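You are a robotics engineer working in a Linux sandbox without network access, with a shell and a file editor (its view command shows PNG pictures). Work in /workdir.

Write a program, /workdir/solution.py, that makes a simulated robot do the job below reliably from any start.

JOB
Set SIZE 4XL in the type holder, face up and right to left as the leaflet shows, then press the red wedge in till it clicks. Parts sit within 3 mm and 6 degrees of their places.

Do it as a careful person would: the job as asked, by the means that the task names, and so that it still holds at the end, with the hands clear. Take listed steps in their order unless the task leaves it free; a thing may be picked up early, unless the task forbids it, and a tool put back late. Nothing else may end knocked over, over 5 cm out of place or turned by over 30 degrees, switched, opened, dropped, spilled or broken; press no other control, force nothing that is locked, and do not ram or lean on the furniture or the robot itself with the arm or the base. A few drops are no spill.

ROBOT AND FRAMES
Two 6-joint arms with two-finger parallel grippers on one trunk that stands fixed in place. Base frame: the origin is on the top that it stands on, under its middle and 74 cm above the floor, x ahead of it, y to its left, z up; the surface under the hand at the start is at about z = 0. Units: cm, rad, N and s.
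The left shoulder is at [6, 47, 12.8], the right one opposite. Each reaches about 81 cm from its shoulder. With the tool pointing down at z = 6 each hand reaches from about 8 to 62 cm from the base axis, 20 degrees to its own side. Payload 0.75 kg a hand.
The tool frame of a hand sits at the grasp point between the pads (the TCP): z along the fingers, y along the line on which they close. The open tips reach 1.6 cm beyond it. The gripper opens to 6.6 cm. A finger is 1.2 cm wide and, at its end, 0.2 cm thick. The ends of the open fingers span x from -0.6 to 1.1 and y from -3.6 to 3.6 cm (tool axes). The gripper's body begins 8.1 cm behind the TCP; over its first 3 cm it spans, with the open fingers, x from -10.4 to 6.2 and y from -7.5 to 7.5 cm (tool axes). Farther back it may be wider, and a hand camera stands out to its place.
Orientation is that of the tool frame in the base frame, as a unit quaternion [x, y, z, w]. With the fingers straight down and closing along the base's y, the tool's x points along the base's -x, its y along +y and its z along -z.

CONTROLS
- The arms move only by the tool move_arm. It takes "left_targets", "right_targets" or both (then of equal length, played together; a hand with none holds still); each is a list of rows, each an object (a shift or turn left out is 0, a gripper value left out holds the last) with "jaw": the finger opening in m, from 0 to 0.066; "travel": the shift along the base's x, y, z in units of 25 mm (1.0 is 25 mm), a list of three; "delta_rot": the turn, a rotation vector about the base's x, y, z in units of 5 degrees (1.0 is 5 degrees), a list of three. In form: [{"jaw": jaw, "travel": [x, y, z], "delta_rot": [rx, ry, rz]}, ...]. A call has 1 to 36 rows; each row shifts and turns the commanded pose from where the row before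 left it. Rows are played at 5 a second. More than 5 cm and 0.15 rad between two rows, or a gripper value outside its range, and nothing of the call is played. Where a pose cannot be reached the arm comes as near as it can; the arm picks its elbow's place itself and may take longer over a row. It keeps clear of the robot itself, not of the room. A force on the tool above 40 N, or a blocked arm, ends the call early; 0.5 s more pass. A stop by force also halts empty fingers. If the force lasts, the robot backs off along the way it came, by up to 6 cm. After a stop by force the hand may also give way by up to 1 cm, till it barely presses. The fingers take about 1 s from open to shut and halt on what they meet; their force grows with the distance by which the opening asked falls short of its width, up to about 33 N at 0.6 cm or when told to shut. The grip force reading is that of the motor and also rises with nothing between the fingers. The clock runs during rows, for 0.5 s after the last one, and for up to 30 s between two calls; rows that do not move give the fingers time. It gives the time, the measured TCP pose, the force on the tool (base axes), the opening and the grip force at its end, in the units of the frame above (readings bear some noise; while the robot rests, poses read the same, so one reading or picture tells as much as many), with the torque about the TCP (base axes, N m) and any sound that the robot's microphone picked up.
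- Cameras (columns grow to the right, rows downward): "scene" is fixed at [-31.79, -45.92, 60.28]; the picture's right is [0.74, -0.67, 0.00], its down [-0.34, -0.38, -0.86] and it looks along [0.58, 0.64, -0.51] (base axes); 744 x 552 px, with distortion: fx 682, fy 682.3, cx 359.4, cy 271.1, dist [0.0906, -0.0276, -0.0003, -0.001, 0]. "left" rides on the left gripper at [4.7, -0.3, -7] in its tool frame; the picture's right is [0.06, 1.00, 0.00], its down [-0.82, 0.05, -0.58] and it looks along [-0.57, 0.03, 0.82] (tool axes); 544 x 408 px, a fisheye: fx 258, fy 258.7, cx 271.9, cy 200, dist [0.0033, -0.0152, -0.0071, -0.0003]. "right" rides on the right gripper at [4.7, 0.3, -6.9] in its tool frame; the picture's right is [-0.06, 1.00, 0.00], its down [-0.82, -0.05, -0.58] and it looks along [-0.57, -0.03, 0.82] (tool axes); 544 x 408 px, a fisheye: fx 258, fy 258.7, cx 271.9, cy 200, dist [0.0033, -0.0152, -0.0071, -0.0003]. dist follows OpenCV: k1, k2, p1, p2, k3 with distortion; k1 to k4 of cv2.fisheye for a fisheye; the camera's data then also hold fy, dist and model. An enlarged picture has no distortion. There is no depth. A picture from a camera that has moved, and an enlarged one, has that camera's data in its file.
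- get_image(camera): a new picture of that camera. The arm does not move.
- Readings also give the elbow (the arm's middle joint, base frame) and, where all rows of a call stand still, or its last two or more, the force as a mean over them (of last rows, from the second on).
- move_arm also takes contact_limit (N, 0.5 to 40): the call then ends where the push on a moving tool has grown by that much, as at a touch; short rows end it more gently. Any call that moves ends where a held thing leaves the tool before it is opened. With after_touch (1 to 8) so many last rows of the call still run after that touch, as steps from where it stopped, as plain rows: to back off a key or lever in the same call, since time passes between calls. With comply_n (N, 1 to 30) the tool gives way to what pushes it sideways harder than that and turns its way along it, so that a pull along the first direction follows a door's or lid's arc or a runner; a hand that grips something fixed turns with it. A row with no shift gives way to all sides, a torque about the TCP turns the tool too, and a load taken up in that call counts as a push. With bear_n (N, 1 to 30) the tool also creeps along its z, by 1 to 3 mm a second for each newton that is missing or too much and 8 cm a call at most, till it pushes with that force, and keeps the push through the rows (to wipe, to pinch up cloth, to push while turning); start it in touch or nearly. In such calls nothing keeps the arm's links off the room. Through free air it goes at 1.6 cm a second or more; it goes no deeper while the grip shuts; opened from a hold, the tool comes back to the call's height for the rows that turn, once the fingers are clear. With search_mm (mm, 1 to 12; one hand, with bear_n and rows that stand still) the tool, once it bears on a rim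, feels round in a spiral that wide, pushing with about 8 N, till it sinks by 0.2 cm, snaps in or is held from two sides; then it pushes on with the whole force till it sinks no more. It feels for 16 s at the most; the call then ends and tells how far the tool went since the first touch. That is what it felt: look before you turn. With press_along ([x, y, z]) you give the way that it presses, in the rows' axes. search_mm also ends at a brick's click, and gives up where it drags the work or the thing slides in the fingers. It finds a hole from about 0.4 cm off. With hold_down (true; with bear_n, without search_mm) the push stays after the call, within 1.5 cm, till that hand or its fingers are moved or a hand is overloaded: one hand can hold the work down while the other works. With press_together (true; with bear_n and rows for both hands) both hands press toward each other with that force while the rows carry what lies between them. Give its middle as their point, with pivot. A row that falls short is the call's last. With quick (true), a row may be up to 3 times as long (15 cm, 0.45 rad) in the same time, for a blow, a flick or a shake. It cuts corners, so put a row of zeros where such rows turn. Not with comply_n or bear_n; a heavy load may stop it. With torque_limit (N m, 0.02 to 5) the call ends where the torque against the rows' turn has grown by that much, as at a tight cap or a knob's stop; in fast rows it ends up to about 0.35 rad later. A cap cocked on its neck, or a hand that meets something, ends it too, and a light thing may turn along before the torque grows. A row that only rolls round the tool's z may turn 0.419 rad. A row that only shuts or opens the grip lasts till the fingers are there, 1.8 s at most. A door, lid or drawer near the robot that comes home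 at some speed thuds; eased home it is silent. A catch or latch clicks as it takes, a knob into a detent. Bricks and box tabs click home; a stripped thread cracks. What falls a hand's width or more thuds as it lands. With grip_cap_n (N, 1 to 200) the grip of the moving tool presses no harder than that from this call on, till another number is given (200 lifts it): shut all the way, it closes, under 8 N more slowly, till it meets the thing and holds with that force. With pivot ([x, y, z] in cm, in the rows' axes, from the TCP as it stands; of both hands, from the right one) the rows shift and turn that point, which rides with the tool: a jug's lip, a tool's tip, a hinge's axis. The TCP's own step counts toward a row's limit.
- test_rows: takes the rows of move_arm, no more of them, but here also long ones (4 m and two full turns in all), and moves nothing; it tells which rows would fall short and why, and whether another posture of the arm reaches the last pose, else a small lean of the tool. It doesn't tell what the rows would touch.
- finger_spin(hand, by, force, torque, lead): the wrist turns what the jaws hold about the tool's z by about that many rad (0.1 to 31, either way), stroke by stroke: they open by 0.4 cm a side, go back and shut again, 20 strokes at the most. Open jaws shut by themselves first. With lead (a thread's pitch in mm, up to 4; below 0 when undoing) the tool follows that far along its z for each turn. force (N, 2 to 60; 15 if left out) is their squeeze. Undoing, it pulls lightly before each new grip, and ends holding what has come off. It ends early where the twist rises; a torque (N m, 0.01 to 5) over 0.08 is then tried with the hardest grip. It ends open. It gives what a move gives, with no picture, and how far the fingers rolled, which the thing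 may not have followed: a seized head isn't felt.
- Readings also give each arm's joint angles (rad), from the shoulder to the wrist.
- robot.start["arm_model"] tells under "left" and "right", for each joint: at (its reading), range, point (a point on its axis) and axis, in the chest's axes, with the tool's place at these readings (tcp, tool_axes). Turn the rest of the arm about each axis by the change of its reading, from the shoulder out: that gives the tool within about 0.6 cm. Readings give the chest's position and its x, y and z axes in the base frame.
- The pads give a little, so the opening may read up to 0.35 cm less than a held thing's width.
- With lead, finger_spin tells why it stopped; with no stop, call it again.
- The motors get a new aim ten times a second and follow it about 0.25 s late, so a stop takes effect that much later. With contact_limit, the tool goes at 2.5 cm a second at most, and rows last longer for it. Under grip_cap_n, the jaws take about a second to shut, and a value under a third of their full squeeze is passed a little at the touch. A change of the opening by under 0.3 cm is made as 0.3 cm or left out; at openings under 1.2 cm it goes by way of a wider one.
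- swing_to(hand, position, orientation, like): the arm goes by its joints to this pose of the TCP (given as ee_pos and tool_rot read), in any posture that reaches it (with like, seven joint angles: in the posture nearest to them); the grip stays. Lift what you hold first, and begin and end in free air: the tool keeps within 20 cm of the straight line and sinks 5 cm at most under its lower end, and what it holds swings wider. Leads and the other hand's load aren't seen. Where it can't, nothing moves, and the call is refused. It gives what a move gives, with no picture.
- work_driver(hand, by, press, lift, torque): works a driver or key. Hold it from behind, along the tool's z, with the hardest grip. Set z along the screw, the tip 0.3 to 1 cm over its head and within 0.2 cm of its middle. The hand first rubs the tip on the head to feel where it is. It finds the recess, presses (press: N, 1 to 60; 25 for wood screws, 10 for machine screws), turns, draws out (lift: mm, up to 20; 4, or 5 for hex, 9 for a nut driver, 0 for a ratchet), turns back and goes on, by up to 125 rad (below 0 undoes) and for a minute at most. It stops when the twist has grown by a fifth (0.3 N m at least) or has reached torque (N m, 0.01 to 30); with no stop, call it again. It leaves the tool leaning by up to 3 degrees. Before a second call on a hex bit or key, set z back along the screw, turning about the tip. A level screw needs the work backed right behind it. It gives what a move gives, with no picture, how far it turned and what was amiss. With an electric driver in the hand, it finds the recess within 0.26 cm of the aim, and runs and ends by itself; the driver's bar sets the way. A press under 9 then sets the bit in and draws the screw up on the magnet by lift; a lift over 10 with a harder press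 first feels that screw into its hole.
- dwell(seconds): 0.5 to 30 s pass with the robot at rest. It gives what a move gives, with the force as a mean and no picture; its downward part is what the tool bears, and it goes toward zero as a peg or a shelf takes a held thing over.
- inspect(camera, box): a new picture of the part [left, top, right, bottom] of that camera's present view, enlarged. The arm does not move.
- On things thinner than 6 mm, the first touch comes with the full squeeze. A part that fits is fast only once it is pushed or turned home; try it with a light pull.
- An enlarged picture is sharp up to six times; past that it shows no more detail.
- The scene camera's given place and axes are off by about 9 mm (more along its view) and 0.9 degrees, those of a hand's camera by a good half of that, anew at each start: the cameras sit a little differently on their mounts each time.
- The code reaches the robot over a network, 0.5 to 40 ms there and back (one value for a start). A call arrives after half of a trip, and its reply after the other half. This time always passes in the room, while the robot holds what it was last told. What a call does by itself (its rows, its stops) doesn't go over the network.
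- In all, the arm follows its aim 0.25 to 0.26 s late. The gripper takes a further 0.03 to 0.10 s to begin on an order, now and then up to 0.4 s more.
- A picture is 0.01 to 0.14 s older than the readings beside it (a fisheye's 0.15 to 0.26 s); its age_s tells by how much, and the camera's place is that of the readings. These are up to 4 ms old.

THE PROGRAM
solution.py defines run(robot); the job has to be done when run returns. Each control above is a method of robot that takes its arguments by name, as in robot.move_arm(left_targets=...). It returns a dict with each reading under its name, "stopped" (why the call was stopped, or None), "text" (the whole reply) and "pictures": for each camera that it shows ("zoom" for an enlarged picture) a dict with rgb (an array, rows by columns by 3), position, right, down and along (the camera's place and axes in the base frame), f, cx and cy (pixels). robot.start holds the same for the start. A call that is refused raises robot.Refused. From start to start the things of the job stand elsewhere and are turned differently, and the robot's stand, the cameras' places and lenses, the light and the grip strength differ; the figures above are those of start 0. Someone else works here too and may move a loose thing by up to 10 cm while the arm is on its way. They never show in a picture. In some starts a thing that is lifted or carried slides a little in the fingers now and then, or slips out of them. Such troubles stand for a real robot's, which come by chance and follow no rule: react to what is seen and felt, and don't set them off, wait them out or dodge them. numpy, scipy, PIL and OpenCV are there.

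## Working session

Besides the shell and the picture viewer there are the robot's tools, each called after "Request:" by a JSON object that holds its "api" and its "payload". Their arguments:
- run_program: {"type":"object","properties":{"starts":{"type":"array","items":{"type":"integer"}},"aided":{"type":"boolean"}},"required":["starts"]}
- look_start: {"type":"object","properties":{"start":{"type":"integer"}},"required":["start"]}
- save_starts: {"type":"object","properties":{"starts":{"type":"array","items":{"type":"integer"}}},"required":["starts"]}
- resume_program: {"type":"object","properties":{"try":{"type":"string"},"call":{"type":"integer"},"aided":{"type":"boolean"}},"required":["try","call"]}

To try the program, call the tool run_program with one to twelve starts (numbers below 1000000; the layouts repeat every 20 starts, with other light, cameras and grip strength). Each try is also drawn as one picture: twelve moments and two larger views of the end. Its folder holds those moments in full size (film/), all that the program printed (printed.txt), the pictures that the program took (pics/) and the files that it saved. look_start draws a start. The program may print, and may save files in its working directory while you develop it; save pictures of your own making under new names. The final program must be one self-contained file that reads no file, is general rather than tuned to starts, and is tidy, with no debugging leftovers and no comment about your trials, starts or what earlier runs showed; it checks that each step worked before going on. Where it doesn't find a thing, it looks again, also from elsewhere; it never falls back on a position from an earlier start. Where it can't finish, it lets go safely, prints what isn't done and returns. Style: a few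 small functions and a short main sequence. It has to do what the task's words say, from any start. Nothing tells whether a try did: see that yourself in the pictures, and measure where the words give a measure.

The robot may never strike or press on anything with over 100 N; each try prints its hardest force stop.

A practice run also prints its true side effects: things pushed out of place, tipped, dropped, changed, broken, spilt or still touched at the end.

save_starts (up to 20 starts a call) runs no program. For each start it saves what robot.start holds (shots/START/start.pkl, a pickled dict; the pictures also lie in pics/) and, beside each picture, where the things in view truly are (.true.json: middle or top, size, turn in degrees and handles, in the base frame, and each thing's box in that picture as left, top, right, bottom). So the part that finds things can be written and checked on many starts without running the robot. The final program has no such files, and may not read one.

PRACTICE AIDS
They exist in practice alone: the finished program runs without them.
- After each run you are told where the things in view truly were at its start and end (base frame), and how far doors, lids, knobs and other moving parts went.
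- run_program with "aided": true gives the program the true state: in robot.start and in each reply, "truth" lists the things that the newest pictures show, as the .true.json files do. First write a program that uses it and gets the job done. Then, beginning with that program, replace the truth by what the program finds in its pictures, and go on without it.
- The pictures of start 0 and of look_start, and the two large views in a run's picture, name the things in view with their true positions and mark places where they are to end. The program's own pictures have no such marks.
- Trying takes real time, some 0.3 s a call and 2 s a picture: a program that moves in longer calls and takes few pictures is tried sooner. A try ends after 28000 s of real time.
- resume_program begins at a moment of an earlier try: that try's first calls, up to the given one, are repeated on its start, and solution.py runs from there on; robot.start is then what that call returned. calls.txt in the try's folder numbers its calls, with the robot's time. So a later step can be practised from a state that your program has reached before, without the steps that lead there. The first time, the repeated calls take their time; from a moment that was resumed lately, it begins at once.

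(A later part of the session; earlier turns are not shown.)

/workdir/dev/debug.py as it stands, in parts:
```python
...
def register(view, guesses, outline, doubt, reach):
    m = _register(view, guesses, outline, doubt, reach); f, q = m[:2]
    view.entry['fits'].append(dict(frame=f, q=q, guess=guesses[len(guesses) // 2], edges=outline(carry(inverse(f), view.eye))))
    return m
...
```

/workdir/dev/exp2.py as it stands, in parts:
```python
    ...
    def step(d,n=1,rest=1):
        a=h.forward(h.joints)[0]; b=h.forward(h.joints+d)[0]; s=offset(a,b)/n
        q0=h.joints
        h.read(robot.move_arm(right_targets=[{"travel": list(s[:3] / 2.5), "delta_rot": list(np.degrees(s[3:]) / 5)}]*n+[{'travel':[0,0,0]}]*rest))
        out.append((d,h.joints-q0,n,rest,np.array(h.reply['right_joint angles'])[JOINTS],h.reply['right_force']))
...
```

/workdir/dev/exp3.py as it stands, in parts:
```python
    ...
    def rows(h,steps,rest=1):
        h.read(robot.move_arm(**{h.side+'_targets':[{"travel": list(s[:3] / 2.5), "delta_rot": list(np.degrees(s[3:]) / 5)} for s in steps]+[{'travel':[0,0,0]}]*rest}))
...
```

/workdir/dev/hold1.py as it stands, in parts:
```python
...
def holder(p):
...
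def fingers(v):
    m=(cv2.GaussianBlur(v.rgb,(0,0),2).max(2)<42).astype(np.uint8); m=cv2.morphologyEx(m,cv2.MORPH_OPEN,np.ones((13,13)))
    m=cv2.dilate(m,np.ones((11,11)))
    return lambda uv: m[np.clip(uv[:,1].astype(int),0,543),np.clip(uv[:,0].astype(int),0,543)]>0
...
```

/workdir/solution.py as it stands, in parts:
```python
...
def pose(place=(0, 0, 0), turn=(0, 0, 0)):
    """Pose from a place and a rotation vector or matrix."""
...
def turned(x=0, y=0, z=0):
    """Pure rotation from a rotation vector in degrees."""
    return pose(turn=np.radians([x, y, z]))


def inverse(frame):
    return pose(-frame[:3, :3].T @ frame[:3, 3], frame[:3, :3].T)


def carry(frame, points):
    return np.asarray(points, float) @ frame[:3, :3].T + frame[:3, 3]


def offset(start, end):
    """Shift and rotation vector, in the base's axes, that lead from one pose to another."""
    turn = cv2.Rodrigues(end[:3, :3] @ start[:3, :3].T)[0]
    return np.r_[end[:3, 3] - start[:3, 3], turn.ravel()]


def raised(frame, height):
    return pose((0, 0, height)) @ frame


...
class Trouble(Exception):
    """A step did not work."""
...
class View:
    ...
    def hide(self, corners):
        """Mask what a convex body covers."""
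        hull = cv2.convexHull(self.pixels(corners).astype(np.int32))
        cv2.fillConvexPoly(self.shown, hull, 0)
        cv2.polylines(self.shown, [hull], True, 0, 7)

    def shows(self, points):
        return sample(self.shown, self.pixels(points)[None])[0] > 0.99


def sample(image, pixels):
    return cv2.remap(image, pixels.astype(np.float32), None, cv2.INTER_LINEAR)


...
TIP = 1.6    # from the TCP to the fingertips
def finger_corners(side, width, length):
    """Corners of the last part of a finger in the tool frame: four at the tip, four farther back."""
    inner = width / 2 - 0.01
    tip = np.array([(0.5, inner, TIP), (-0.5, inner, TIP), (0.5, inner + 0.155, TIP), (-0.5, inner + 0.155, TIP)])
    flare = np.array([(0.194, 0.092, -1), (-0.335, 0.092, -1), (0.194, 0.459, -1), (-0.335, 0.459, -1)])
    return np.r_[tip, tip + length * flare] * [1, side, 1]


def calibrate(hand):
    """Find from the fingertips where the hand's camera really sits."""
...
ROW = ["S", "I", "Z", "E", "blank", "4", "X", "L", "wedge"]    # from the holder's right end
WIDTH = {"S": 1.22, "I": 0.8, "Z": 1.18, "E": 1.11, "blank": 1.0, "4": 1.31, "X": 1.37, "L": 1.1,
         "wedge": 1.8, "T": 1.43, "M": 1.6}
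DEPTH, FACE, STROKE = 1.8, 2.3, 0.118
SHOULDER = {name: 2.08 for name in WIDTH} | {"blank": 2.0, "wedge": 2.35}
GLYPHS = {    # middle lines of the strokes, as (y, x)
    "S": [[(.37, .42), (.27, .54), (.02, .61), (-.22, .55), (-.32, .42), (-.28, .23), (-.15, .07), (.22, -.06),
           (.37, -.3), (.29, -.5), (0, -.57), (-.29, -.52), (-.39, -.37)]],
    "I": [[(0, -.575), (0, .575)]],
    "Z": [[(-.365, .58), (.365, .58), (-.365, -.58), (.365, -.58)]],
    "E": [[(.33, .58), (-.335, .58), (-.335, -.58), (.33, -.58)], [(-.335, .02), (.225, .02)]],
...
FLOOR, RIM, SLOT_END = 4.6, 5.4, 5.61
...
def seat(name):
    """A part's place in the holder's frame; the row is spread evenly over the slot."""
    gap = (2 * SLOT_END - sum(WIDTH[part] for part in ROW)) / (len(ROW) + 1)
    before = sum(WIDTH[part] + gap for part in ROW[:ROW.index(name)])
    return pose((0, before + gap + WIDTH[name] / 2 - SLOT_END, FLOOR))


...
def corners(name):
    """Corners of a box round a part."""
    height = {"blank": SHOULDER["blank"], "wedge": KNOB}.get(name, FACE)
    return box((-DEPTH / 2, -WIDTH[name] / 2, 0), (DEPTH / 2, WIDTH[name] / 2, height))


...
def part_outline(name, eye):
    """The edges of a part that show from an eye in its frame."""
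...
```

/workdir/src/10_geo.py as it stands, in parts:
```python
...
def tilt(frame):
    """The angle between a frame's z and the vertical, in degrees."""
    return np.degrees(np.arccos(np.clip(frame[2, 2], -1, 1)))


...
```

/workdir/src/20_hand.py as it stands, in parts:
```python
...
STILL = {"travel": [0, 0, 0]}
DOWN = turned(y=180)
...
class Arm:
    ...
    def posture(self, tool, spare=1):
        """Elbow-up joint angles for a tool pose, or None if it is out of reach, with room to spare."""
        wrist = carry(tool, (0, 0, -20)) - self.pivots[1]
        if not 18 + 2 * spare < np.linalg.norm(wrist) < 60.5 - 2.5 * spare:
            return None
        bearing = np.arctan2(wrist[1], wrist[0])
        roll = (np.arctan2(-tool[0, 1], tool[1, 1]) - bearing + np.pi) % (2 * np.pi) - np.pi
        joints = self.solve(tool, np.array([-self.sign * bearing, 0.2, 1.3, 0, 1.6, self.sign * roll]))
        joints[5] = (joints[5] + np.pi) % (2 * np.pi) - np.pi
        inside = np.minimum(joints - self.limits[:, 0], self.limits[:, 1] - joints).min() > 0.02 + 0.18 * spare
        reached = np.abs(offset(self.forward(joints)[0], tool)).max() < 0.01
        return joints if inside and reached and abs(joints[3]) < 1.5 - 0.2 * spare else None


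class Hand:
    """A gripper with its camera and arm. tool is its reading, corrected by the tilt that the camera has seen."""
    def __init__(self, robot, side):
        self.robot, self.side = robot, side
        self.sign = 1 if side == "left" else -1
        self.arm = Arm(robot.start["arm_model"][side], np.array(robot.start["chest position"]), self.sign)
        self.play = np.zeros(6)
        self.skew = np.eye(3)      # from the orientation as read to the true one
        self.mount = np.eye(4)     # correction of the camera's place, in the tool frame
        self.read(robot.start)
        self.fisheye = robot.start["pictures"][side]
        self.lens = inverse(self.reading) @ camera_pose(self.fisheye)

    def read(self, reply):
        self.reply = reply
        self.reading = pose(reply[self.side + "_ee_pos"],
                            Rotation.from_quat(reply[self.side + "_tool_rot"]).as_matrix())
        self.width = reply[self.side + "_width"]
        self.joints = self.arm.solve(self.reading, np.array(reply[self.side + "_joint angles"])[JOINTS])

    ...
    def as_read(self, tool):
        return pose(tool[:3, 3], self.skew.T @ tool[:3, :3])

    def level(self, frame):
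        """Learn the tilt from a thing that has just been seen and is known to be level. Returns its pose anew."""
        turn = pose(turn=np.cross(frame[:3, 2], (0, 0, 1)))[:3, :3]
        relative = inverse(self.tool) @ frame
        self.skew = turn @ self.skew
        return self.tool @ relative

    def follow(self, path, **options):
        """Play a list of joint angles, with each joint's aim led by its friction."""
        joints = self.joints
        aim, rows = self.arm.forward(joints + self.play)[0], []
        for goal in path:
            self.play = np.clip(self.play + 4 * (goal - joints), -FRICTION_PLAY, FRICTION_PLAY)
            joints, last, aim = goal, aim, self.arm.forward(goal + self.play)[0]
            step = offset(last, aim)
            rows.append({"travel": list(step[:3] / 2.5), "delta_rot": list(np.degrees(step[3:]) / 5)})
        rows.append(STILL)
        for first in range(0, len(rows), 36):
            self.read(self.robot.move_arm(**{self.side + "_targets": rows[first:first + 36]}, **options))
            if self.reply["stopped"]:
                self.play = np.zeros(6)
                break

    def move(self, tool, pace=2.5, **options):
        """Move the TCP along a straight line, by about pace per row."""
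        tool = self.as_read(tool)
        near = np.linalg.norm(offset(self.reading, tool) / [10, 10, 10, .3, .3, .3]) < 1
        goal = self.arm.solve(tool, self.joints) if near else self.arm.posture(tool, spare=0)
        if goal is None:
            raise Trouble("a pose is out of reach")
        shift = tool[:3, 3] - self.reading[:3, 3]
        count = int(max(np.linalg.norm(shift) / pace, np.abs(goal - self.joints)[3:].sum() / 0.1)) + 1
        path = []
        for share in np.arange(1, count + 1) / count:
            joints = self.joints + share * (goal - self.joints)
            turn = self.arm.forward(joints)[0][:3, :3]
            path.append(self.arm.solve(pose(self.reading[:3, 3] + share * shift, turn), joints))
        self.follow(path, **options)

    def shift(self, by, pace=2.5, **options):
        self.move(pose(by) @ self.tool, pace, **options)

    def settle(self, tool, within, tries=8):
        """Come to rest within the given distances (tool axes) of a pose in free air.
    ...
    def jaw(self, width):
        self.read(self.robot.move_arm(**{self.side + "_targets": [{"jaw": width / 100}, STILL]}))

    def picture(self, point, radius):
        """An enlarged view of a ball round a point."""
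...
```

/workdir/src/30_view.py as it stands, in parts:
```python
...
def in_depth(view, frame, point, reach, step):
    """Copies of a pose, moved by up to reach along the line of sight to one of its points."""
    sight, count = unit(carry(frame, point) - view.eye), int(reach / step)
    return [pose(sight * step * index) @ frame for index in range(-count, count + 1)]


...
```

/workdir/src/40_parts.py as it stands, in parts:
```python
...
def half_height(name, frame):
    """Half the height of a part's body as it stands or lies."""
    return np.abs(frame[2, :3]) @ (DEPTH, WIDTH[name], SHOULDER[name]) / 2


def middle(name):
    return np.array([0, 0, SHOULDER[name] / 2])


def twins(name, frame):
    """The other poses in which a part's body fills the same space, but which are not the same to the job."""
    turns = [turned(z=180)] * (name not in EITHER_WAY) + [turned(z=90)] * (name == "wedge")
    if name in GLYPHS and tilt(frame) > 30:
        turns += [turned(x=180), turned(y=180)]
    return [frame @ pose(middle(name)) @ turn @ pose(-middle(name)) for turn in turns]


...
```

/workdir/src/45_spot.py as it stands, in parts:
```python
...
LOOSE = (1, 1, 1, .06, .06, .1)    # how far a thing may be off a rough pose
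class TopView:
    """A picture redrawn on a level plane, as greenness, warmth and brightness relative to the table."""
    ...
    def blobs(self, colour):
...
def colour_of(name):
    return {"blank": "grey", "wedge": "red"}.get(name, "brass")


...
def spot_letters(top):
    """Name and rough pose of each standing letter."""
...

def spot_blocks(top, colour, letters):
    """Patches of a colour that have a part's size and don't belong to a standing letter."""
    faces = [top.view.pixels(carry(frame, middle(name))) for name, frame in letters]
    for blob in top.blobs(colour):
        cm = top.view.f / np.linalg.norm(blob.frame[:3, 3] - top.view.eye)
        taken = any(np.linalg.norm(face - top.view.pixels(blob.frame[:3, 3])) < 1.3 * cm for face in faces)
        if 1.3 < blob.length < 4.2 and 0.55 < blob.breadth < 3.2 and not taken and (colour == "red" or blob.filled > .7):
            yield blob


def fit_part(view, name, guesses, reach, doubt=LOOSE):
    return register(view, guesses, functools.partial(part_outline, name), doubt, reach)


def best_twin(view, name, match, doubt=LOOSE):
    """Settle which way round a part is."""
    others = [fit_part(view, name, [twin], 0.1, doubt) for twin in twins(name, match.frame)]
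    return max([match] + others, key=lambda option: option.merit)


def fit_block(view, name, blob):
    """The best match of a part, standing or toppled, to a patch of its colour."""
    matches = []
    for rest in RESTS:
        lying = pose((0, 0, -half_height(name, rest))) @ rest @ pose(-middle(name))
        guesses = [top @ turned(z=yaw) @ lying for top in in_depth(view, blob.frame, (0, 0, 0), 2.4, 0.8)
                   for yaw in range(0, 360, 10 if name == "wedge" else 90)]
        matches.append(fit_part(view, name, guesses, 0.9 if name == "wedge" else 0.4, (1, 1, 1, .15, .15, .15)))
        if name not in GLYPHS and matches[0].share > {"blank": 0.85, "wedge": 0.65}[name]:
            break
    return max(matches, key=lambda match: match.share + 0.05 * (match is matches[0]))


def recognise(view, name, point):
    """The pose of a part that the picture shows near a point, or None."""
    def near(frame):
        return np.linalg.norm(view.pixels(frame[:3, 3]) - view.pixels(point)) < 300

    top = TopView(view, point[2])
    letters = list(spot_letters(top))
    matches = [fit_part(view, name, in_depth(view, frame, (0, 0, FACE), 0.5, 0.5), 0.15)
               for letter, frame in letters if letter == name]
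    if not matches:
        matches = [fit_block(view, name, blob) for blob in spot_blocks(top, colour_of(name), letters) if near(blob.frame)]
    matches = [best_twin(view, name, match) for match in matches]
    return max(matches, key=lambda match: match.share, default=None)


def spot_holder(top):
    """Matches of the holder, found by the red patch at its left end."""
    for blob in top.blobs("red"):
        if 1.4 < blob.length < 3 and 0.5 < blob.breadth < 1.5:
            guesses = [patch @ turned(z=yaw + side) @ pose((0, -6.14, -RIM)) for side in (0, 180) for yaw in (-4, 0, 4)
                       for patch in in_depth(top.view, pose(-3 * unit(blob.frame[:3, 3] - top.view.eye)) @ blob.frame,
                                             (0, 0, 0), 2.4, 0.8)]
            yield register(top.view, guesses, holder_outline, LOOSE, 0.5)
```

View /workdir/dev/a.png

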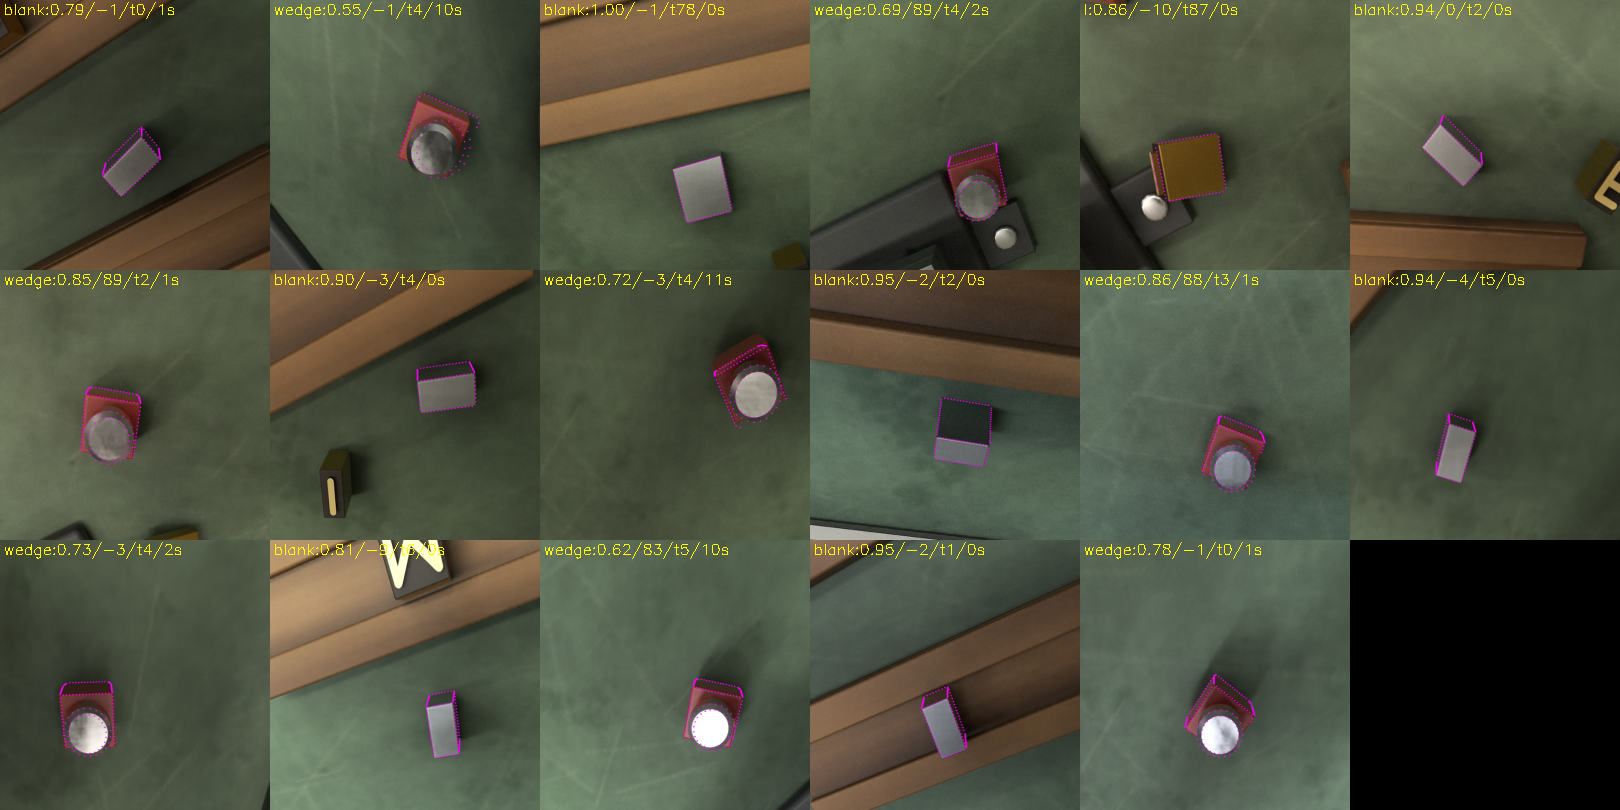

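```bash
cd /workdir; export OMP_NUM_THREADS=1; python - <<'E'
s=open('src/45_spot.py').read()
a=s.index('def spot_blocks'); b=s.index('def fit_part')
s=s[:a]+'''def spot_blocks(top, colour, letters):
    """Patches of a colour that have a part's size and don't belong to a standing letter."""
    faces = [top.view.pixels(carry(frame, middle(name))) for name, frame in letters]
    for blob in top.blobs(colour):
        cm = top.view.f / np.linalg.norm(blob.frame[:3, 3] - top.view.eye)
        taken = any(np.linalg.norm(face - top.view.pixels(blob.frame[:3, 3])) < 1.3 * cm for face in faces)
        shaped = blob.filled > 0.7 or colour == "red"
        if 1.3 < blob.length < 4.2 and 0.55 < blob.breadth < 3.2 and shaped and not taken:
            yield blob


def oddness(colour, blob):
    """How unlike a part's upper side a patch is."""
    sides = {"grey": [(1.85, 1), (2, 1.8)], "red": [(2.3, 2)], "brass": [(2.1, 1.8), (2.1, 1.2)]}[colour]
    return min(np.hypot(blob.length - length, blob.breadth - breadth) for length, breadth in sides) \\
        + (0 if colour == "red" else 3 * (1 - blob.filled))


'''+s[b:]
a=s.index('def best_twin'); b=s.index('def fit_block')
s=s[:a]+'''def refit_part(view, name, frame, reach, doubt=LOOSE):
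    """The match of a part that is up to reach off a pose, and may be the other way round."""
    match = fit_part(view, name, in_depth(view, frame, middle(name), reach, 0.35), reach, doubt)
    others = [fit_part(view, name, [twin], 0.1, doubt) for twin in twins(name, match.frame)]
    return max([match] + others, key=lambda option: option.merit)


'''+s[b:]
a=s.index('def recognise'); b=s.index('def spot_holder')
s=s[:a]+'''def recognise(view, name, height):
    """The pose of a part in a close picture, or None."""
    top = TopView(view, height)
    letters = list(spot_letters(top))
    frames = [frame for letter, frame in letters if letter == name]
    frames = frames or [fit_block(view, name, blob).frame for blob in spot_blocks(top, colour_of(name), letters)]
    matches = [refit_part(view, name, frame, 0.75) for frame in frames]
    best = max(matches, key=lambda match: match.share, default=None)
    return best.frame if best and best.share > 0.62 else None


'''+s[b:]
open('src/45_spot.py','w').write(s)

s=open('src/20_hand.py').read()
s=s.replace("if not 18 + 2 * spare < np.linalg.norm(wrist) < 60.5 - 2.5 * spare:","if not 13 + 2 * spare < np.linalg.norm(wrist) < 60.3 - 1.6 * spare:")
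s=s.replace('''                self.play = np.zeros(6)
                break
''','''                self.play = np.zeros(6)
                raise Trouble("a move was stopped: " + str(self.reply["stopped"]))
''')
s=s.replace('''        self.read(robot.start)
''','''        self.held = None           # pose of the part that it holds, in the tool frame
        self.read(robot.start)
''')
s=s.replace('''    def follow(self, path, **options):''','''    def play_rows(self, rows, **options):
        self.read(self.robot.move_arm(**{self.side + "_targets": rows}, **options))
        if self.reply["stopped"]:
            self.play = np.zeros(6)
            raise Trouble("a move was stopped: " + str(self.reply["stopped"]))

    def follow(self, path):''')
a=s.index('            self.read(self.robot.move_arm(**{self.side + "_targets": rows[first'); b=s.index('    def move(')
s=s[:a]+'            self.play_rows(rows[first:first + 36])\n\n'+s[b:]
s=s.replace("pace=2.5, **options","pace=2.5").replace("self.follow(path, **options)","self.follow(path)").replace("pace, **options)","pace)")
s=s.replace('''        self.read(self.robot.move_arm(**{self.side + "_targets": [{"jaw": width / 100}, STILL]}))
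''','''        self.play_rows([{"jaw": width / 100}, STILL])

    def bear_down(self, force):
        """Creep down till the tool bears on something with about that force."""
        for _ in range(6):
            height = self.reading[2, 3]
            self.play_rows([STILL] * 15, bear_n=force, press_along=[0, 0, -1])
            if height - self.reading[2, 3] < 0.15:
                break
        self.play = np.zeros(6)
''')
open('src/20_hand.py','w').write(s)
E
cat > src/50_plan.py <<'E'

# ---------------------------------------------------------------- the bench: looking and getting about

BODY = np.array([(x, side * y, z) for side in (1, -1) for x, y, z in (
    (3, 7.5, -8.1), (-3, 7.5, -8.1), (6.2, 3, -8.1), (-6, 3, -8.5), (-10.4, 3, -9.5), (-10.4, 0, -9.5), (5.7, 0, -7))])
FINGERS = np.concatenate([finger_corners(side, 2.7, length)[4:] for side in (1, -1) for length in (4, 6)])
CRUISE = 14.5    # a height of the TCP at which a held part passes over everything
CELLS = [(26, 5), (25, -15), (42, -17), (42, -34), (25, -34), (9, -30), (9, -15), (12, 0),
         (42, 0), (42, 17), (25, 20), (42, 34), (25, 34), (9, 30), (9, 16)]
Lead = collections.namedtuple("Lead", "kind point oddness")


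def cruising(tool):
    return raised(tool, max(0, CRUISE - tool[2, 3]))


def reaches(hand, tool, spare=1):
    return all(hand.arm.posture(hand.as_read(frame), spare) is not None for frame in (cruising(tool), tool))


class Bench:
    """The two hands and what they have seen of the table."""
    CORNER = np.array([-15, -60])    # of the map, whose cells are 1 cm wide

    def __init__(self, robot):
        self.hands = [Hand(robot, "right"), Hand(robot, "left")]
        self.holder = None
        self.row = {}       # the parts that are set, with their poses in the holder's frame
        self.leads = []
        self.bare = np.zeros((80, 120), np.uint8)
        self.gaps = np.zeros((80, 120))    # how far the table is bare round each cell

    def cells(self, points):
        return tuple(np.clip(np.rint(points[..., :2] - self.CORNER).astype(int), 0, (79, 119)).T)

    def room(self, tool, at_holder=False):
        """How far the gripper keeps off the table, the things on it and the robot."""
        points = carry(tool, BODY if at_holder else np.r_[BODY, FINGERS])
        x, y, z = points.T
        margins = [z - np.where(self.gaps[self.cells(points)] > 1.5, 1.2, 3.8),
                   np.hypot(x + 0.4 * np.maximum(z - 9, 0), y) - np.where(z < 12, 6, 4.5),    # the mast
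                   np.maximum(np.hypot(x - 6, np.abs(y) - 47) - 8, z - 18)]                   # the shoulders
        if self.holder is not None:
            local = carry(inverse(self.holder), points)
            margins += [(np.abs(local) - (2, 6.9, 7.3)).max(axis=1),
                        np.maximum(14 + 0.6 * z - local[:, 0], z - 28)]                       # the leaflet
        return np.min(margins)

    def park(self, hand):
        spot = pose((22, 33 * hand.sign, 24)) @ DOWN
        if np.linalg.norm(offset(hand.tool, spot)[:3]) > 4:
            hand.move(cruising(hand.tool))
            hand.move(pose((max(0, 16 - hand.tool[0, 3]), 3 * hand.sign, 0)) @ hand.tool)
            hand.move(spot)

    def travel(self, hand, tool):
        """Go up, across and down to a pose, in front of the mast and with the other hand out of the way."""
        self.park(next(other for other in self.hands if other is not hand))
        start, end = cruising(hand.tool), cruising(tool)
        if np.linalg.norm(offset(start, end) / [5, 5, 50, .4, .4, .4]) > 1:
            ahead = [pose((max(0, 16 - frame[0, 3]), 0, 0)) @ frame for frame in (start, end)]
            for stop in [start, *ahead, end]:
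                far = np.linalg.norm(offset(hand.tool, stop) / [1, 1, 1, .1, .1, .1]) > 2
                if far and hand.arm.posture(hand.as_read(stop), 0) is not None:
                    hand.move(stop)
        hand.move(tool)

    def viewpoint(self, hand, point, distance):
        """The handiest tool pose from which the camera looks down on a point, or None."""
        options = []
        for lean, yaw in itertools.product((0, 15, -15, 28), range(-180, 180, 30)):
            sight = pose(point) @ turned(z=yaw) @ turned(y=-lean) @ DOWN @ turned(y=-12)
            tool = sight @ pose((0, 0, -distance)) @ turned(y=12) @ pose(-hand.lens[:3, 3])
            if self.room(tool) > 1 and reaches(hand, tool):
                roll = hand.arm.posture(hand.as_read(tool))[5]
                options.append((abs(lean) / 5 + abs(roll - hand.joints[5]), tool))
        return min(options, key=lambda option: option[0])[1] if options else None

    def look(self, point, distance, radius, hand=None):
        """Take a picture of a point from above, with the given or the nearer hand. Returns hand and view."""
        for hand in [hand] if hand else sorted(self.hands, key=lambda hand: -hand.sign * point[1]):
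            tool = self.viewpoint(hand, point, distance)
            if tool is not None:
                self.travel(hand, tool)
                return hand, hand.picture(point, radius)
        return None, None

    def survey(self, cell, hand=None):
        """Look over a stretch of the table and note what it shows. Returns the new leads."""
        hand, view = self.look((cell[0], cell[1], 2), 30, 13.5, hand)
        if view is None:
            return []
        top = TopView(view, 2.3)
        if self.holder is None:
            match = max(spot_holder(top), key=lambda match: match.share, default=None)
            self.holder = hand.level(match.frame) if match and match.share > 0.7 else None
        self.chart(view)
        letters = list(spot_letters(top))
        leads = [Lead(name, carry(frame, (0, 0, FACE)), 0) for name, frame in letters]
        leads += [Lead(colour, blob.frame[:3, 3], 0.1 + oddness(colour, blob))
                  for colour in ("grey", "red", "brass") for blob in spot_blocks(top, colour, letters)]
        self.leads += leads
        return leads

    def chart(self, view):
        """Note where a picture shows bare table."""
        ground = TopView(view, 0)
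        grid = np.dstack(np.mgrid[:80, :120]) + self.CORNER
        pixels = (grid - ground.origin[:2]) * ground.SCALE
        shown, bare = (sample(cv2.blur(mask.astype(np.float32), (20, 20)), pixels)
                       for mask in (ground.shown, ground.mask("table")))
        self.bare[shown > 0.99] = bare[shown > 0.99] > 0.7
        self.gaps = cv2.distanceTransform(self.bare, cv2.DIST_L2, 5)

    def printed(self, lead):
        """Whether a lead lies on the label or the leaflet, is the holder's own, or is off the bench."""
        x, y, _ = carry(inverse(self.holder), lead.point)
        on_label = lead.kind in GLYPHS and lead.point[2] < 1.5 and abs(x - 10.5) < 4 and abs(y) < 8
        return on_label or x > 19 or abs(lead.point[1]) > 44

    def find(self, name):
        """Follow up the leads to a part, then search the table anew. Returns the hand that sees it and its pose."""
        known = [lead.point for lead in self.leads if lead.kind == name] or [(25, 0, 0)]
        cells = sorted(CELLS, key=lambda cell: np.hypot(*np.subtract(cell, known[-1][:2])))
        rounds = itertools.chain([self.leads[::-1]], map(self.survey, [known[-1]] + cells + cells[::-1]))
        for count, leads in enumerate(rounds):
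            tried = []
            for lead in sorted(leads, key=lambda lead: lead.oddness):
                fresh = all(np.linalg.norm((lead.point - point)[:2]) > 3 for point in tried)
                likely = lead.kind in (name, colour_of(name)) and lead.oddness < (1.2 if count <= len(cells) else 3)
                if likely and fresh and not self.printed(lead) and len(tried) < 4:
                    tried.append(lead.point)
                    hand, part = self.examine(name, lead.point)
                    if part is not None:
                        return hand, part
        raise Trouble("it is nowhere to be seen")

    def examine(self, name, point, hand=None):
        """Look closely for a part round a point. Returns the hand that looked and the part's pose or None."""
        point = np.array([point[0], point[1], 6.7 if self.over_holder(point) else 2.3])
        hand, view = self.look(point, 18, 6, hand)
        part = view and recognise(view, name, point[2])
        if part is not None:
            self.note(name, part)
        return hand, part

    def over_holder(self, point):
        return (np.abs(carry(inverse(self.holder), point)[:2]) < (2, 6.9)).all()

    def note(self, name, part):
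        self.leads = [lead for lead in self.leads if lead.kind != name] + [Lead(name, carry(part, middle(name)), -1)]


# ---------------------------------------------------------------- choosing grips

Grip = collections.namedtuple("Grip", "hand held steps effort")    # held: the part's pose in the tool frame
BITE = 0.7    # how far the fingertips reach down a part's sides


def holds(name, part):
    """The ways to hold a part as it stands or lies, each with the tool's lean and a measure of awkwardness."""
    for across, angle, flip in itertools.product((0, 90), range(-180, 180, 10), (1, -1)):
        turn = turned(z=across) @ turned(x=angle) @ turned(z=90 * flip) @ DOWN
        lean = tilt(part @ turn @ DOWN)
        if abs((part @ turn)[2, 1]) > 0.5 or lean > (36 if tilt(part) < 30 else 57):
            continue
        if tilt(part) < 30:    # the fingers must not overhang the side that will meet the row
            flare = np.tan(np.radians(angle) + np.arctan(0.194 if flip > 0 else 0.335))
            overhang = 0.5 / np.cos(np.radians(angle)) + BITE * flare - WIDTH[name] / 2
            free = across or name == ROW[0]
            tip = (0, 0 if free else np.clip(overhang, 0, WIDTH[name] / 2), SHOULDER[name] - BITE)
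        else:
            half = half_height(name, part)
            tip = middle(name) + part[2, :3] * max(half - BITE, 0.25 + 0.5 * np.sin(np.radians(lean)) - half)
        yield inverse(pose(tip) @ turn @ pose((0, 0, -TIP))), lean / 30 + 0.2 * ((part @ turn)[2, 0] > 0.1) + across / 300


def rests(name, held):
    """The ways in which a held part can be put on the table, most upright first, as poses over the origin."""
    for rest in RESTS:
        part = pose((0, 0, half_height(name, rest))) @ rest @ pose(-middle(name))
        if carry(part @ inverse(held), BODY)[:, 2].min() > 1.2:
            yield part


def steps_left(bench, hand, name, held, spare=1):
    """0 if a part can be set from this hold, else how many times at least it has to be put down."""
    tool = inverse(held)
    lean = np.degrees(np.arctan2(tool[1, 2], -tool[2, 2]))    # toward the row's start
    seated = bench.holder @ seat(name) @ tool
    slack = 12 * (1 - spare)
    if abs(tool[0, 1]) > 0.95 and -31 - slack < lean < (31 if name == ROW[0] else 21) + slack:
        if bench.room(seated, at_holder=True) > -slack / 10 and reaches(hand, seated, spare):
            return 0
    return 1 + min((round(tilt(part) / 90) for part in rests(name, held)), default=3)


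def grips(bench, name, part, hands, spare=1):
    """The ways to hold a part, best first, whether or not they can be reached where it is."""
    options = []
    for hand, (held, effort) in itertools.product(hands, holds(name, part)):
        steps = steps_left(bench, hand, name, held, spare)
        inward = held[0, 1] * seat(name)[1, 3] < 0    # the camera would not be over the slot's nearer end
        options.append(Grip(hand, held, steps, effort + inward * (0.5 if name == "wedge" else 0.15)))
    return sorted(options, key=lambda grip: (grip.steps, grip.effort))


def choose_grip(bench, name, part, hands):
    def cost(grip):
        return 5 * grip.steps + grip.effort + 12 * max(0, -bench.room(part @ inverse(grip.held), in_slot))

    in_slot = bench.over_holder(part[:3, 3])
    for grip in sorted(grips(bench, name, part, hands), key=cost):
        if reaches(grip.hand, part @ inverse(grip.held)):
            return grip
    raise Trouble("it is out of reach")


def choose_rest(bench, hand, name, steps):
    """A pose on bare table for the held part, from which it can be taken in a better grip."""
    spots = [np.array([x, y, 0]) for x in range(6, 46, 2) for y in range(-38, 40, 2)]
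    spots = [spot for spot in spots if bench.gaps[bench.cells(spot)] > 4]
    spots.sort(key=lambda spot: np.linalg.norm(spot[:2] - hand.tool[:2, 3]) - 4 * min(bench.gaps[bench.cells(spot)], 8))
    fallback = None
    for spare in (1.8, 1.1):
        for rest in rests(name, hand.held):
            better = [grip for grip in grips(bench, name, rest, bench.hands, spare) if grip.steps < steps][:12]
            for spot, yaw in itertools.product(spots, range(0, 360, 20)):
                part = pose(spot) @ turned(z=yaw) @ rest
                ways = [(grip.hand, part @ inverse(grip.held)) for grip in better]
                tool = part @ inverse(hand.held)
                if fallback is None and bench.room(tool) > 0 and reaches(hand, tool):
                    fallback = part
                if any(reaches(other, way, spare) and bench.room(way) > 0 for other, way in ways) \
                        and bench.room(tool) > 0 and reaches(hand, tool):
                    return part
    if fallback is None:
        raise Trouble("there is no room to put it down")
    return fallback
E
cat > src/60_work.py <<'E'

# ---------------------------------------------------------------- the steps

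OPEN = 2.7
HOVER, BRINK = 2.7, 1.1    # heights over the seat: clear of the row, and just over the rim


def measure(hand, name, part, reach, doubt=LOOSE):
    """A part's pose from a close picture, given that it is up to reach off a pose."""
    view = hand.picture(carry(part, middle(name)), (3.2 if name == "wedge" else 2.1) + reach)
    match = refit_part(view, name, part, reach, doubt)
    if match.share < 0.55:
        raise Trouble("it is not where it was")
    return match.frame


def measure_held(hand, name):
    """Find how the part sits in the fingers."""
    hand.held = inverse(hand.tool) @ measure(hand, name, hand.tool @ hand.held, 0.4, (.3, .3, .3, .08, .08, .08))


def pick(bench, name):
    """Find a part and take it."""
    hand, part = bench.find(name)
    grip = choose_grip(bench, name, part, bench.hands)
    if grip.hand is not hand:
        hand, part = bench.examine(name, part[:3, 3], grip.hand)
        if part is None:
            raise Trouble("it is not where it was")
    hand.jaw(OPEN)
    reach = 2
    for _ in range(8):
        grip = choose_grip(bench, name, part, [hand])
        grasp = part @ inverse(grip.held)
        clearing = carry(part, corners(name))[:, 2].max() + 0.9 - carry(grasp, (0, 0, TIP))[2]
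        miss = offset(hand.tool, raised(grasp, clearing))
        if reach < 1 and (np.abs(miss) < (.14, .14, .3, .05, .05, .05)).all():
            break
        if np.linalg.norm(miss / (5, 5, 5, .3, .3, .3)) > 1:
            bench.travel(hand, raised(grasp, clearing + 2.5))
            reach = 2
        else:
            hand.settle(raised(grasp, clearing), 0.09)
            reach = 0.5
        part = measure(hand, name, part, reach)
        part = hand.level(part) if tilt(part) < 9 else part
    else:
        raise Trouble("the fingers could not be brought over it")
    hand.move(grasp, pace=0.4)
    hand.held = inverse(hand.tool) @ part
    hand.jaw(0)
    if abs(hand.width + 0.12 - np.abs(hand.held[1, :3]) @ (DEPTH, WIDTH[name], FACE)) > 0.3:
        hand.held = None
        raise Trouble("the fingers did not close on it as they should")
    hand.shift((0, 0, 3), pace=0.7)
    return hand


def put_down(bench, hand, name, steps):
    """Stand or lay the held part on bare table, where it can be taken in a better grip."""
    part = choose_rest(bench, hand, name, steps)
    bench.survey(part[:2, 3], hand)
    part = choose_rest(bench, hand, name, steps)
    bench.travel(hand, raised(part, 6) @ inverse(hand.held))
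    measure_held(hand, name)
    hand.move(raised(part, 2.2) @ inverse(hand.held), pace=1)
    hand.bear_down(3)
    release(bench, hand, name)


def release(bench, hand, name):
    bench.note(name, hand.tool @ hand.held)
    hand.held = None
    hand.jaw(3.2)
    hand.shift((0, 0, 3.5), pace=0.6)


def sight_holder(bench, hand, name, reach):
    """Find the holder anew, as this hand sees it from where it is. Returns the picture."""
    wide = reach > 1
    view = hand.picture(carry(bench.holder, (0, 0 if wide else seat(name)[1, 3], RIM)), 11 if wide else 6)
    if hand.held is not None:
        view.hide(carry(hand.tool @ hand.held, corners(name)))
    if wide:
        guesses = [frame @ turned(z=yaw) for frame in in_depth(view, bench.holder, (0, 0, RIM), reach, 0.6)
                   for yaw in (-8, -4, 0, 4, 8)]
        bench.holder = register(view, guesses, holder_outline, LOOSE, reach).frame
    shown = view.shown.copy()
    for other, place in bench.row.items():
        view.hide(carry(bench.holder @ place, corners(other) + (0, 0, 0)))
    match = register(view, in_depth(view, bench.holder, (0, 0, RIM), 0.3, 0.3), holder_outline,
                     LOOSE if wide else (.5, .15, .5, .015, .015, .05), 0.3)
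    if match.share < 0.55:
        raise Trouble("the holder does not show clearly")
    view.shown, bench.holder = shown, match.frame
    return view


def line_up(bench, hand, name, place):
    """Bring the held part to rest at a pose in the holder's frame."""
    for _ in range(5):
        hand.settle(bench.holder @ place @ inverse(hand.held), (.09, .04, .15))
        sight_holder(bench, hand, name, 0.3)
        measure_held(hand, name)
        miss = offset(inverse(bench.holder) @ hand.tool @ hand.held, place)
        if (np.abs(miss) < (.07, .12, .25, .035, .025, .03)).all():
            return
    raise Trouble("it could not be lined up with the slot")


def enter_slot(bench, hand, name):
    """Lower the held part into the slot, a little way from its neighbour."""
    def go(place, pace):
        hand.move(bench.holder @ place @ inverse(hand.held), pace)
        return carry(inverse(bench.holder), (hand.tool @ hand.held)[:3, 3])

    bench.travel(hand, bench.holder @ raised(seat(name), 7) @ inverse(hand.held))
    sight_holder(bench, hand, name, 3)
    bench.holder = hand.level(bench.holder)
    entry = pose((0, 0.05 if name == "wedge" else 0.35, 0)) @ seat(name)
    go(raised(entry, HOVER + 1.2), 1)
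    sight_holder(bench, hand, name, 0.3)
    drift = np.zeros(3)
    for _ in range(6):
        aim = pose(-drift) @ entry
        line_up(bench, hand, name, raised(aim, HOVER))
        miss = go(raised(aim, BRINK), 0.3) - raised(entry, BRINK)[:3, 3]
        print('   brink', miss)
        if (np.abs(miss) < (.08, .13 if name == "wedge" else .25, .35)).all():
            miss = go(raised(aim, 0.05), 0.2) - entry[:3, 3]
            print('   floor', miss)
            if miss[2] < (0.6 if name == "wedge" else 0.35):
                return
        drift[:2] += 0.6 * miss[:2]
        hand.shift((0, 0, HOVER - miss[2] - 0.5), pace=0.6)
    raise Trouble("it would not go into the slot")


def slide_home(bench, hand, name):
    """Slide the held part along the slot to its seat."""
    for _ in range(6):
        miss = offset(inverse(bench.holder) @ hand.tool @ hand.held, seat(name))
        print('   slide', miss[:3], hand.reply[hand.side + '_force'])
        if miss[1] > -0.05:
            return
        hand.shift(bench.holder[:3, :3] @ (0, miss[1], min(0, miss[2] + 0.08)), pace=0.1)


def check_row(bench, hand, names):
    """Look at the row from above and note the parts that sit in their seats."""
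    view = sight_holder(bench, hand, names[-1], 1.2)
    bench.row = {}
    for name in names:
        def outline(eye):
            edges = part_outline(name, eye)
            return edges[edges[:, 0, 2] > SHOULDER[name] - 0.01]

        match = register(view, [bench.holder @ seat(name)], outline, (.2, .3, .1, .02, .02, .05), 0.35)
        place = inverse(bench.holder) @ match.frame
        print('   ', name, round(match.share, 2), offset(seat(name), place)[:3], end='')
        if match.share > 0.5 and np.linalg.norm(offset(seat(name), place)[:3]) < 0.27:
            bench.row[name] = place
    print()


def press_wedge(hand):
    for force in (10, 20, 30):
        hand.play_rows([STILL] * 10, bear_n=force, press_along=[0, 0, -1])
        print('press', force, hand.reading[:3, 3], {k: v for k, v in hand.reply.items() if 'sound' in k}, hand.reply['text'][-200:])


def recover(bench, name):
    """After a mishap: rise clear, and note where a part that has slipped out will have come down."""
    for hand in bench.hands:
        if hand.held is not None:
            hand.jaw(0)
            if hand.width < 0.4:
                bench.note(name, hand.tool @ hand.held)
                hand.held = None
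        if hand.held is None:
            hand.jaw(max(hand.width, OPEN))
        hand.shift((0, 0, np.clip(CRUISE - hand.tool[2, 3], 0, 4)), pace=0.7)


def set_part(bench, name):
    """Bring a part to its seat, by way of the table where no single grip leads there."""
    for _ in range(12):
        try:
            hand = next((hand for hand in bench.hands if hand.held is not None), None) or pick(bench, name)
            measure_held(hand, name)
            steps = steps_left(bench, hand, name, hand.held, spare=0.4)
            print(name, hand.side, 'steps', steps, 'tip', carry(inverse(hand.held), (0, 0, TIP)), 'z', inverse(hand.held)[:3, 2], 'cam', hand.held[0, 1].round(), 't', hand.reply['clock'])
            if steps:
                put_down(bench, hand, name, steps)
                continue
            enter_slot(bench, hand, name)
            if name == "wedge":
                press_wedge(hand)
            else:
                slide_home(bench, hand, name)
            release(bench, hand, name)
            hand.shift((0, 0, 3.5))
            check_row(bench, hand, ROW[:ROW.index(name) + 1])
            if name in bench.row:
                return True
        except Trouble as trouble:
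            print(f"{name}: {trouble}")
            recover(bench, name)
    return False


def get_ready(bench):
    for hand in bench.hands:
        bench.park(hand)
    for hand in bench.hands:
        for _ in range(4):
            if calibrate(hand) > 0.8:
                break
            hand.shift((-3, 2 * hand.sign, 0))
        hand.jaw(6.6)
    for cell in CELLS:
        bench.survey(cell)
    if bench.holder is None:
        raise Trouble("the holder was not found")


def run(robot):
    bench = Bench(robot)
    get_ready(bench)
    for name in ROW:
        if not set_part(bench, name):
            break
    for hand in bench.hands:
        bench.park(hand)
E
cat > dev/build.sh <<'E'
#!/bin/bash
cd /workdir; cat src/*.py "$@" dev/debug.py > solution.py; python -c "import solution" && python -m pyflakes solution.py 2>/dev/null | head
E
chmod +x dev/build.sh; dev/build.sh
```

```text
(no output)
```

Request:
{"api": "run_program", "payload": {"starts": [0]}}

```text
start 0: the program crashed; ended at 97 s after 75 calls; force stops 0; side effects: none; picture: runs/017_start0/film.png
truly, at the start (base frame, cm): letter s type middle [33.0, -24.3, 1.2], turned -104.0 degrees; letter i type middle [42.0, 26.6, 1.2], turned -101.0 degrees; letter z type middle [18.9, -9.3, 1.2], turned 29.0 degrees; letter e type middle [39.5, 36.1, 1.2], turned 9.0 degrees; blank type middle [39.4, 30.0, 1.0], turned 103.0 degrees; figure four type middle [37.5, -11.5, 1.2], turned 95.0 degrees; letter x type middle [17.9, 35.4, 2.4], turned -108.0 degrees; letter l type middle [28.7, -14.0, 1.2], turned -75.0 degrees; locking wedge middle [15.7, 9.7, 2.0], turned -42.0 degrees; letter t type middle [32.5, -8.3, 2.4], turned -90.0 degrees; type stick middle [32.5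, -12.5, 0.9], turned -90.0 degrees; type stick middle [23.0, -12.5, 0.9], turned -90.0 degrees; type stick middle [32.5, 30.5, 0.9], turned -90.0 degrees; sample label middle [39.0, 9.0, 0.1], turned -87.0 degrees; letter m type middle [16.6, 31.4, 2.4], turned -108.0 degrees; type stick middle [16.6, 31.4, 0.9], turned -108.0 degrees
truly, at the end (base frame, cm): letter s type middle [33.0, -24.3, 1.2], turned -104.0 degrees; letter i type middle [42.0, 26.6, 1.2], turned -101.0 degrees; letter z type middle [18.9, -9.3, 1.2], turned 29.0 degrees; letter e type middle [39.5, 36.1, 1.2], turned 9.0 degrees; blank type middle [39.4, 30.0, 1.0], turned 103.0 degrees; figure four type middle [37.5, -11.5, 1.2], turned 95.0 degrees; letter x type middle [17.9, 35.4, 2.4], turned -108.0 degrees; letter l type middle [28.7, -14.0, 1.2], turned -75.0 degrees; locking wedge middle [15.7, 9.7, 2.0], turned -42.0 degrees; press ram middle [32.0, -44.8, 5.8], turned -90.0 degrees; lower die middle [32.0, -40.3, 3.7], turned -90.0 degrees; letter m type middle [16.6, 31.4, 2.4], turned -108.0 degrees; edge guide middle [22.2, -43.0, 1.0], turned 0.0 degrees; type stick middle [16.6, 31.4, 0.9], turned -108.0 degrees; parts block middle [32.0, -44.8, 1.8], turned -90.0 degrees; pivot pin middle [32.0, -49.3, 2.8], turned -90.0 degrees
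Traceback (most recent call last):
  File "solution.py", line 1169, in run
    _run(robot)
    ~~~~^^^^^^^
  File "solution.py", line 1137, in run
    if not set_part(bench, name):
           ~~~~~~~~^^^^^^^^^^^^^
  File "solution.py", line 1095, in set_part
    hand = next((hand for hand in bench.hands if hand.held is not None), None) or pick(bench, name)
                                                                                  ~~~~^^^^^^^^^^^^^
  File "solution.py", line 930, in pick
    hand, part = bench.find(name)
                 ~~~~~~~~~~^^^^^^
  File "solution.py", line 800, in find
    hand, part = self.examine(name, lead.point)
                 ~~~~~~~~~~~~^^^^^^^^^^^^^^^^^^
  File "solution.py", line 808, in examine
    hand, view = self.look(point, 18, 6, hand)
                 ~~~~~~~~~^^^^^^^^^^^^^^^^^^^^
  File "solution.py", line 751, in look
    self.travel(hand, tool)
    ~~~~~~~~~~~^^^^^^^^^^^^
  File "solution.py", line 725, in travel
    self.park(next(other for other in self.hands if other is not hand))
    ~~~~~~~~~^^^^^^^^^^^^^^^^^^^^^^^^^^^^^^^^^^^^^^^^^^^^^^^^^^^^^^^^^^
  File "solution.py", line 721, in park
    hand.move(spot)
    ~~~~~~~~~^^^^^^
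  File "solution.py", line 195, in move
    self.follow(path)
    ~~~~~~~~~~~^^^^^^
  File "solution.py", line 179, in follow
    self.play_rows(rows[first:first + 36])
    ~~~~~~~~~~~~~~^^^^^^^^^^^^^^^^^^^^^^^^
  File "solution.py", line 163, in play_rows
    self.read(self.robot.move_arm(**{self.side + "_targets": rows}, **options))
              ~~~~~~~~~~~~~~~~~~~^^^^^^^^^^^^^^^^^^^^^^^^^^^^^^^^^^^^^^^^^^^^^
Refused: row 1 steps farther than a row can; nothing moved
```

```bash
cd /workdir; python - <<'E'
s=open('src/20_hand.py').read()
s=s.replace('''            rows.append({"travel": list(step[:3] / 2.5), "delta_rot": list(np.degrees(step[3:]) / 5)})
''','''            parts = int(max(np.linalg.norm(step[:3]) / 4.5, np.linalg.norm(step[3:]) / 0.14)) + 1
            rows += parts * [{"travel": list(step[:3] / 2.5 / parts), "delta_rot": list(np.degrees(step[3:]) / 5 / parts)}]
''')
open('src/20_hand.py','w').write(s)
E
wc -l src/*; dev/build.sh
```

```text
   63 src/10_geo.py
  181 src/20_hand.py
  144 src/30_view.py
  138 src/40_parts.py
  142 src/45_spot.py
  239 src/50_plan.py
  234 src/60_work.py
 1141 total
```

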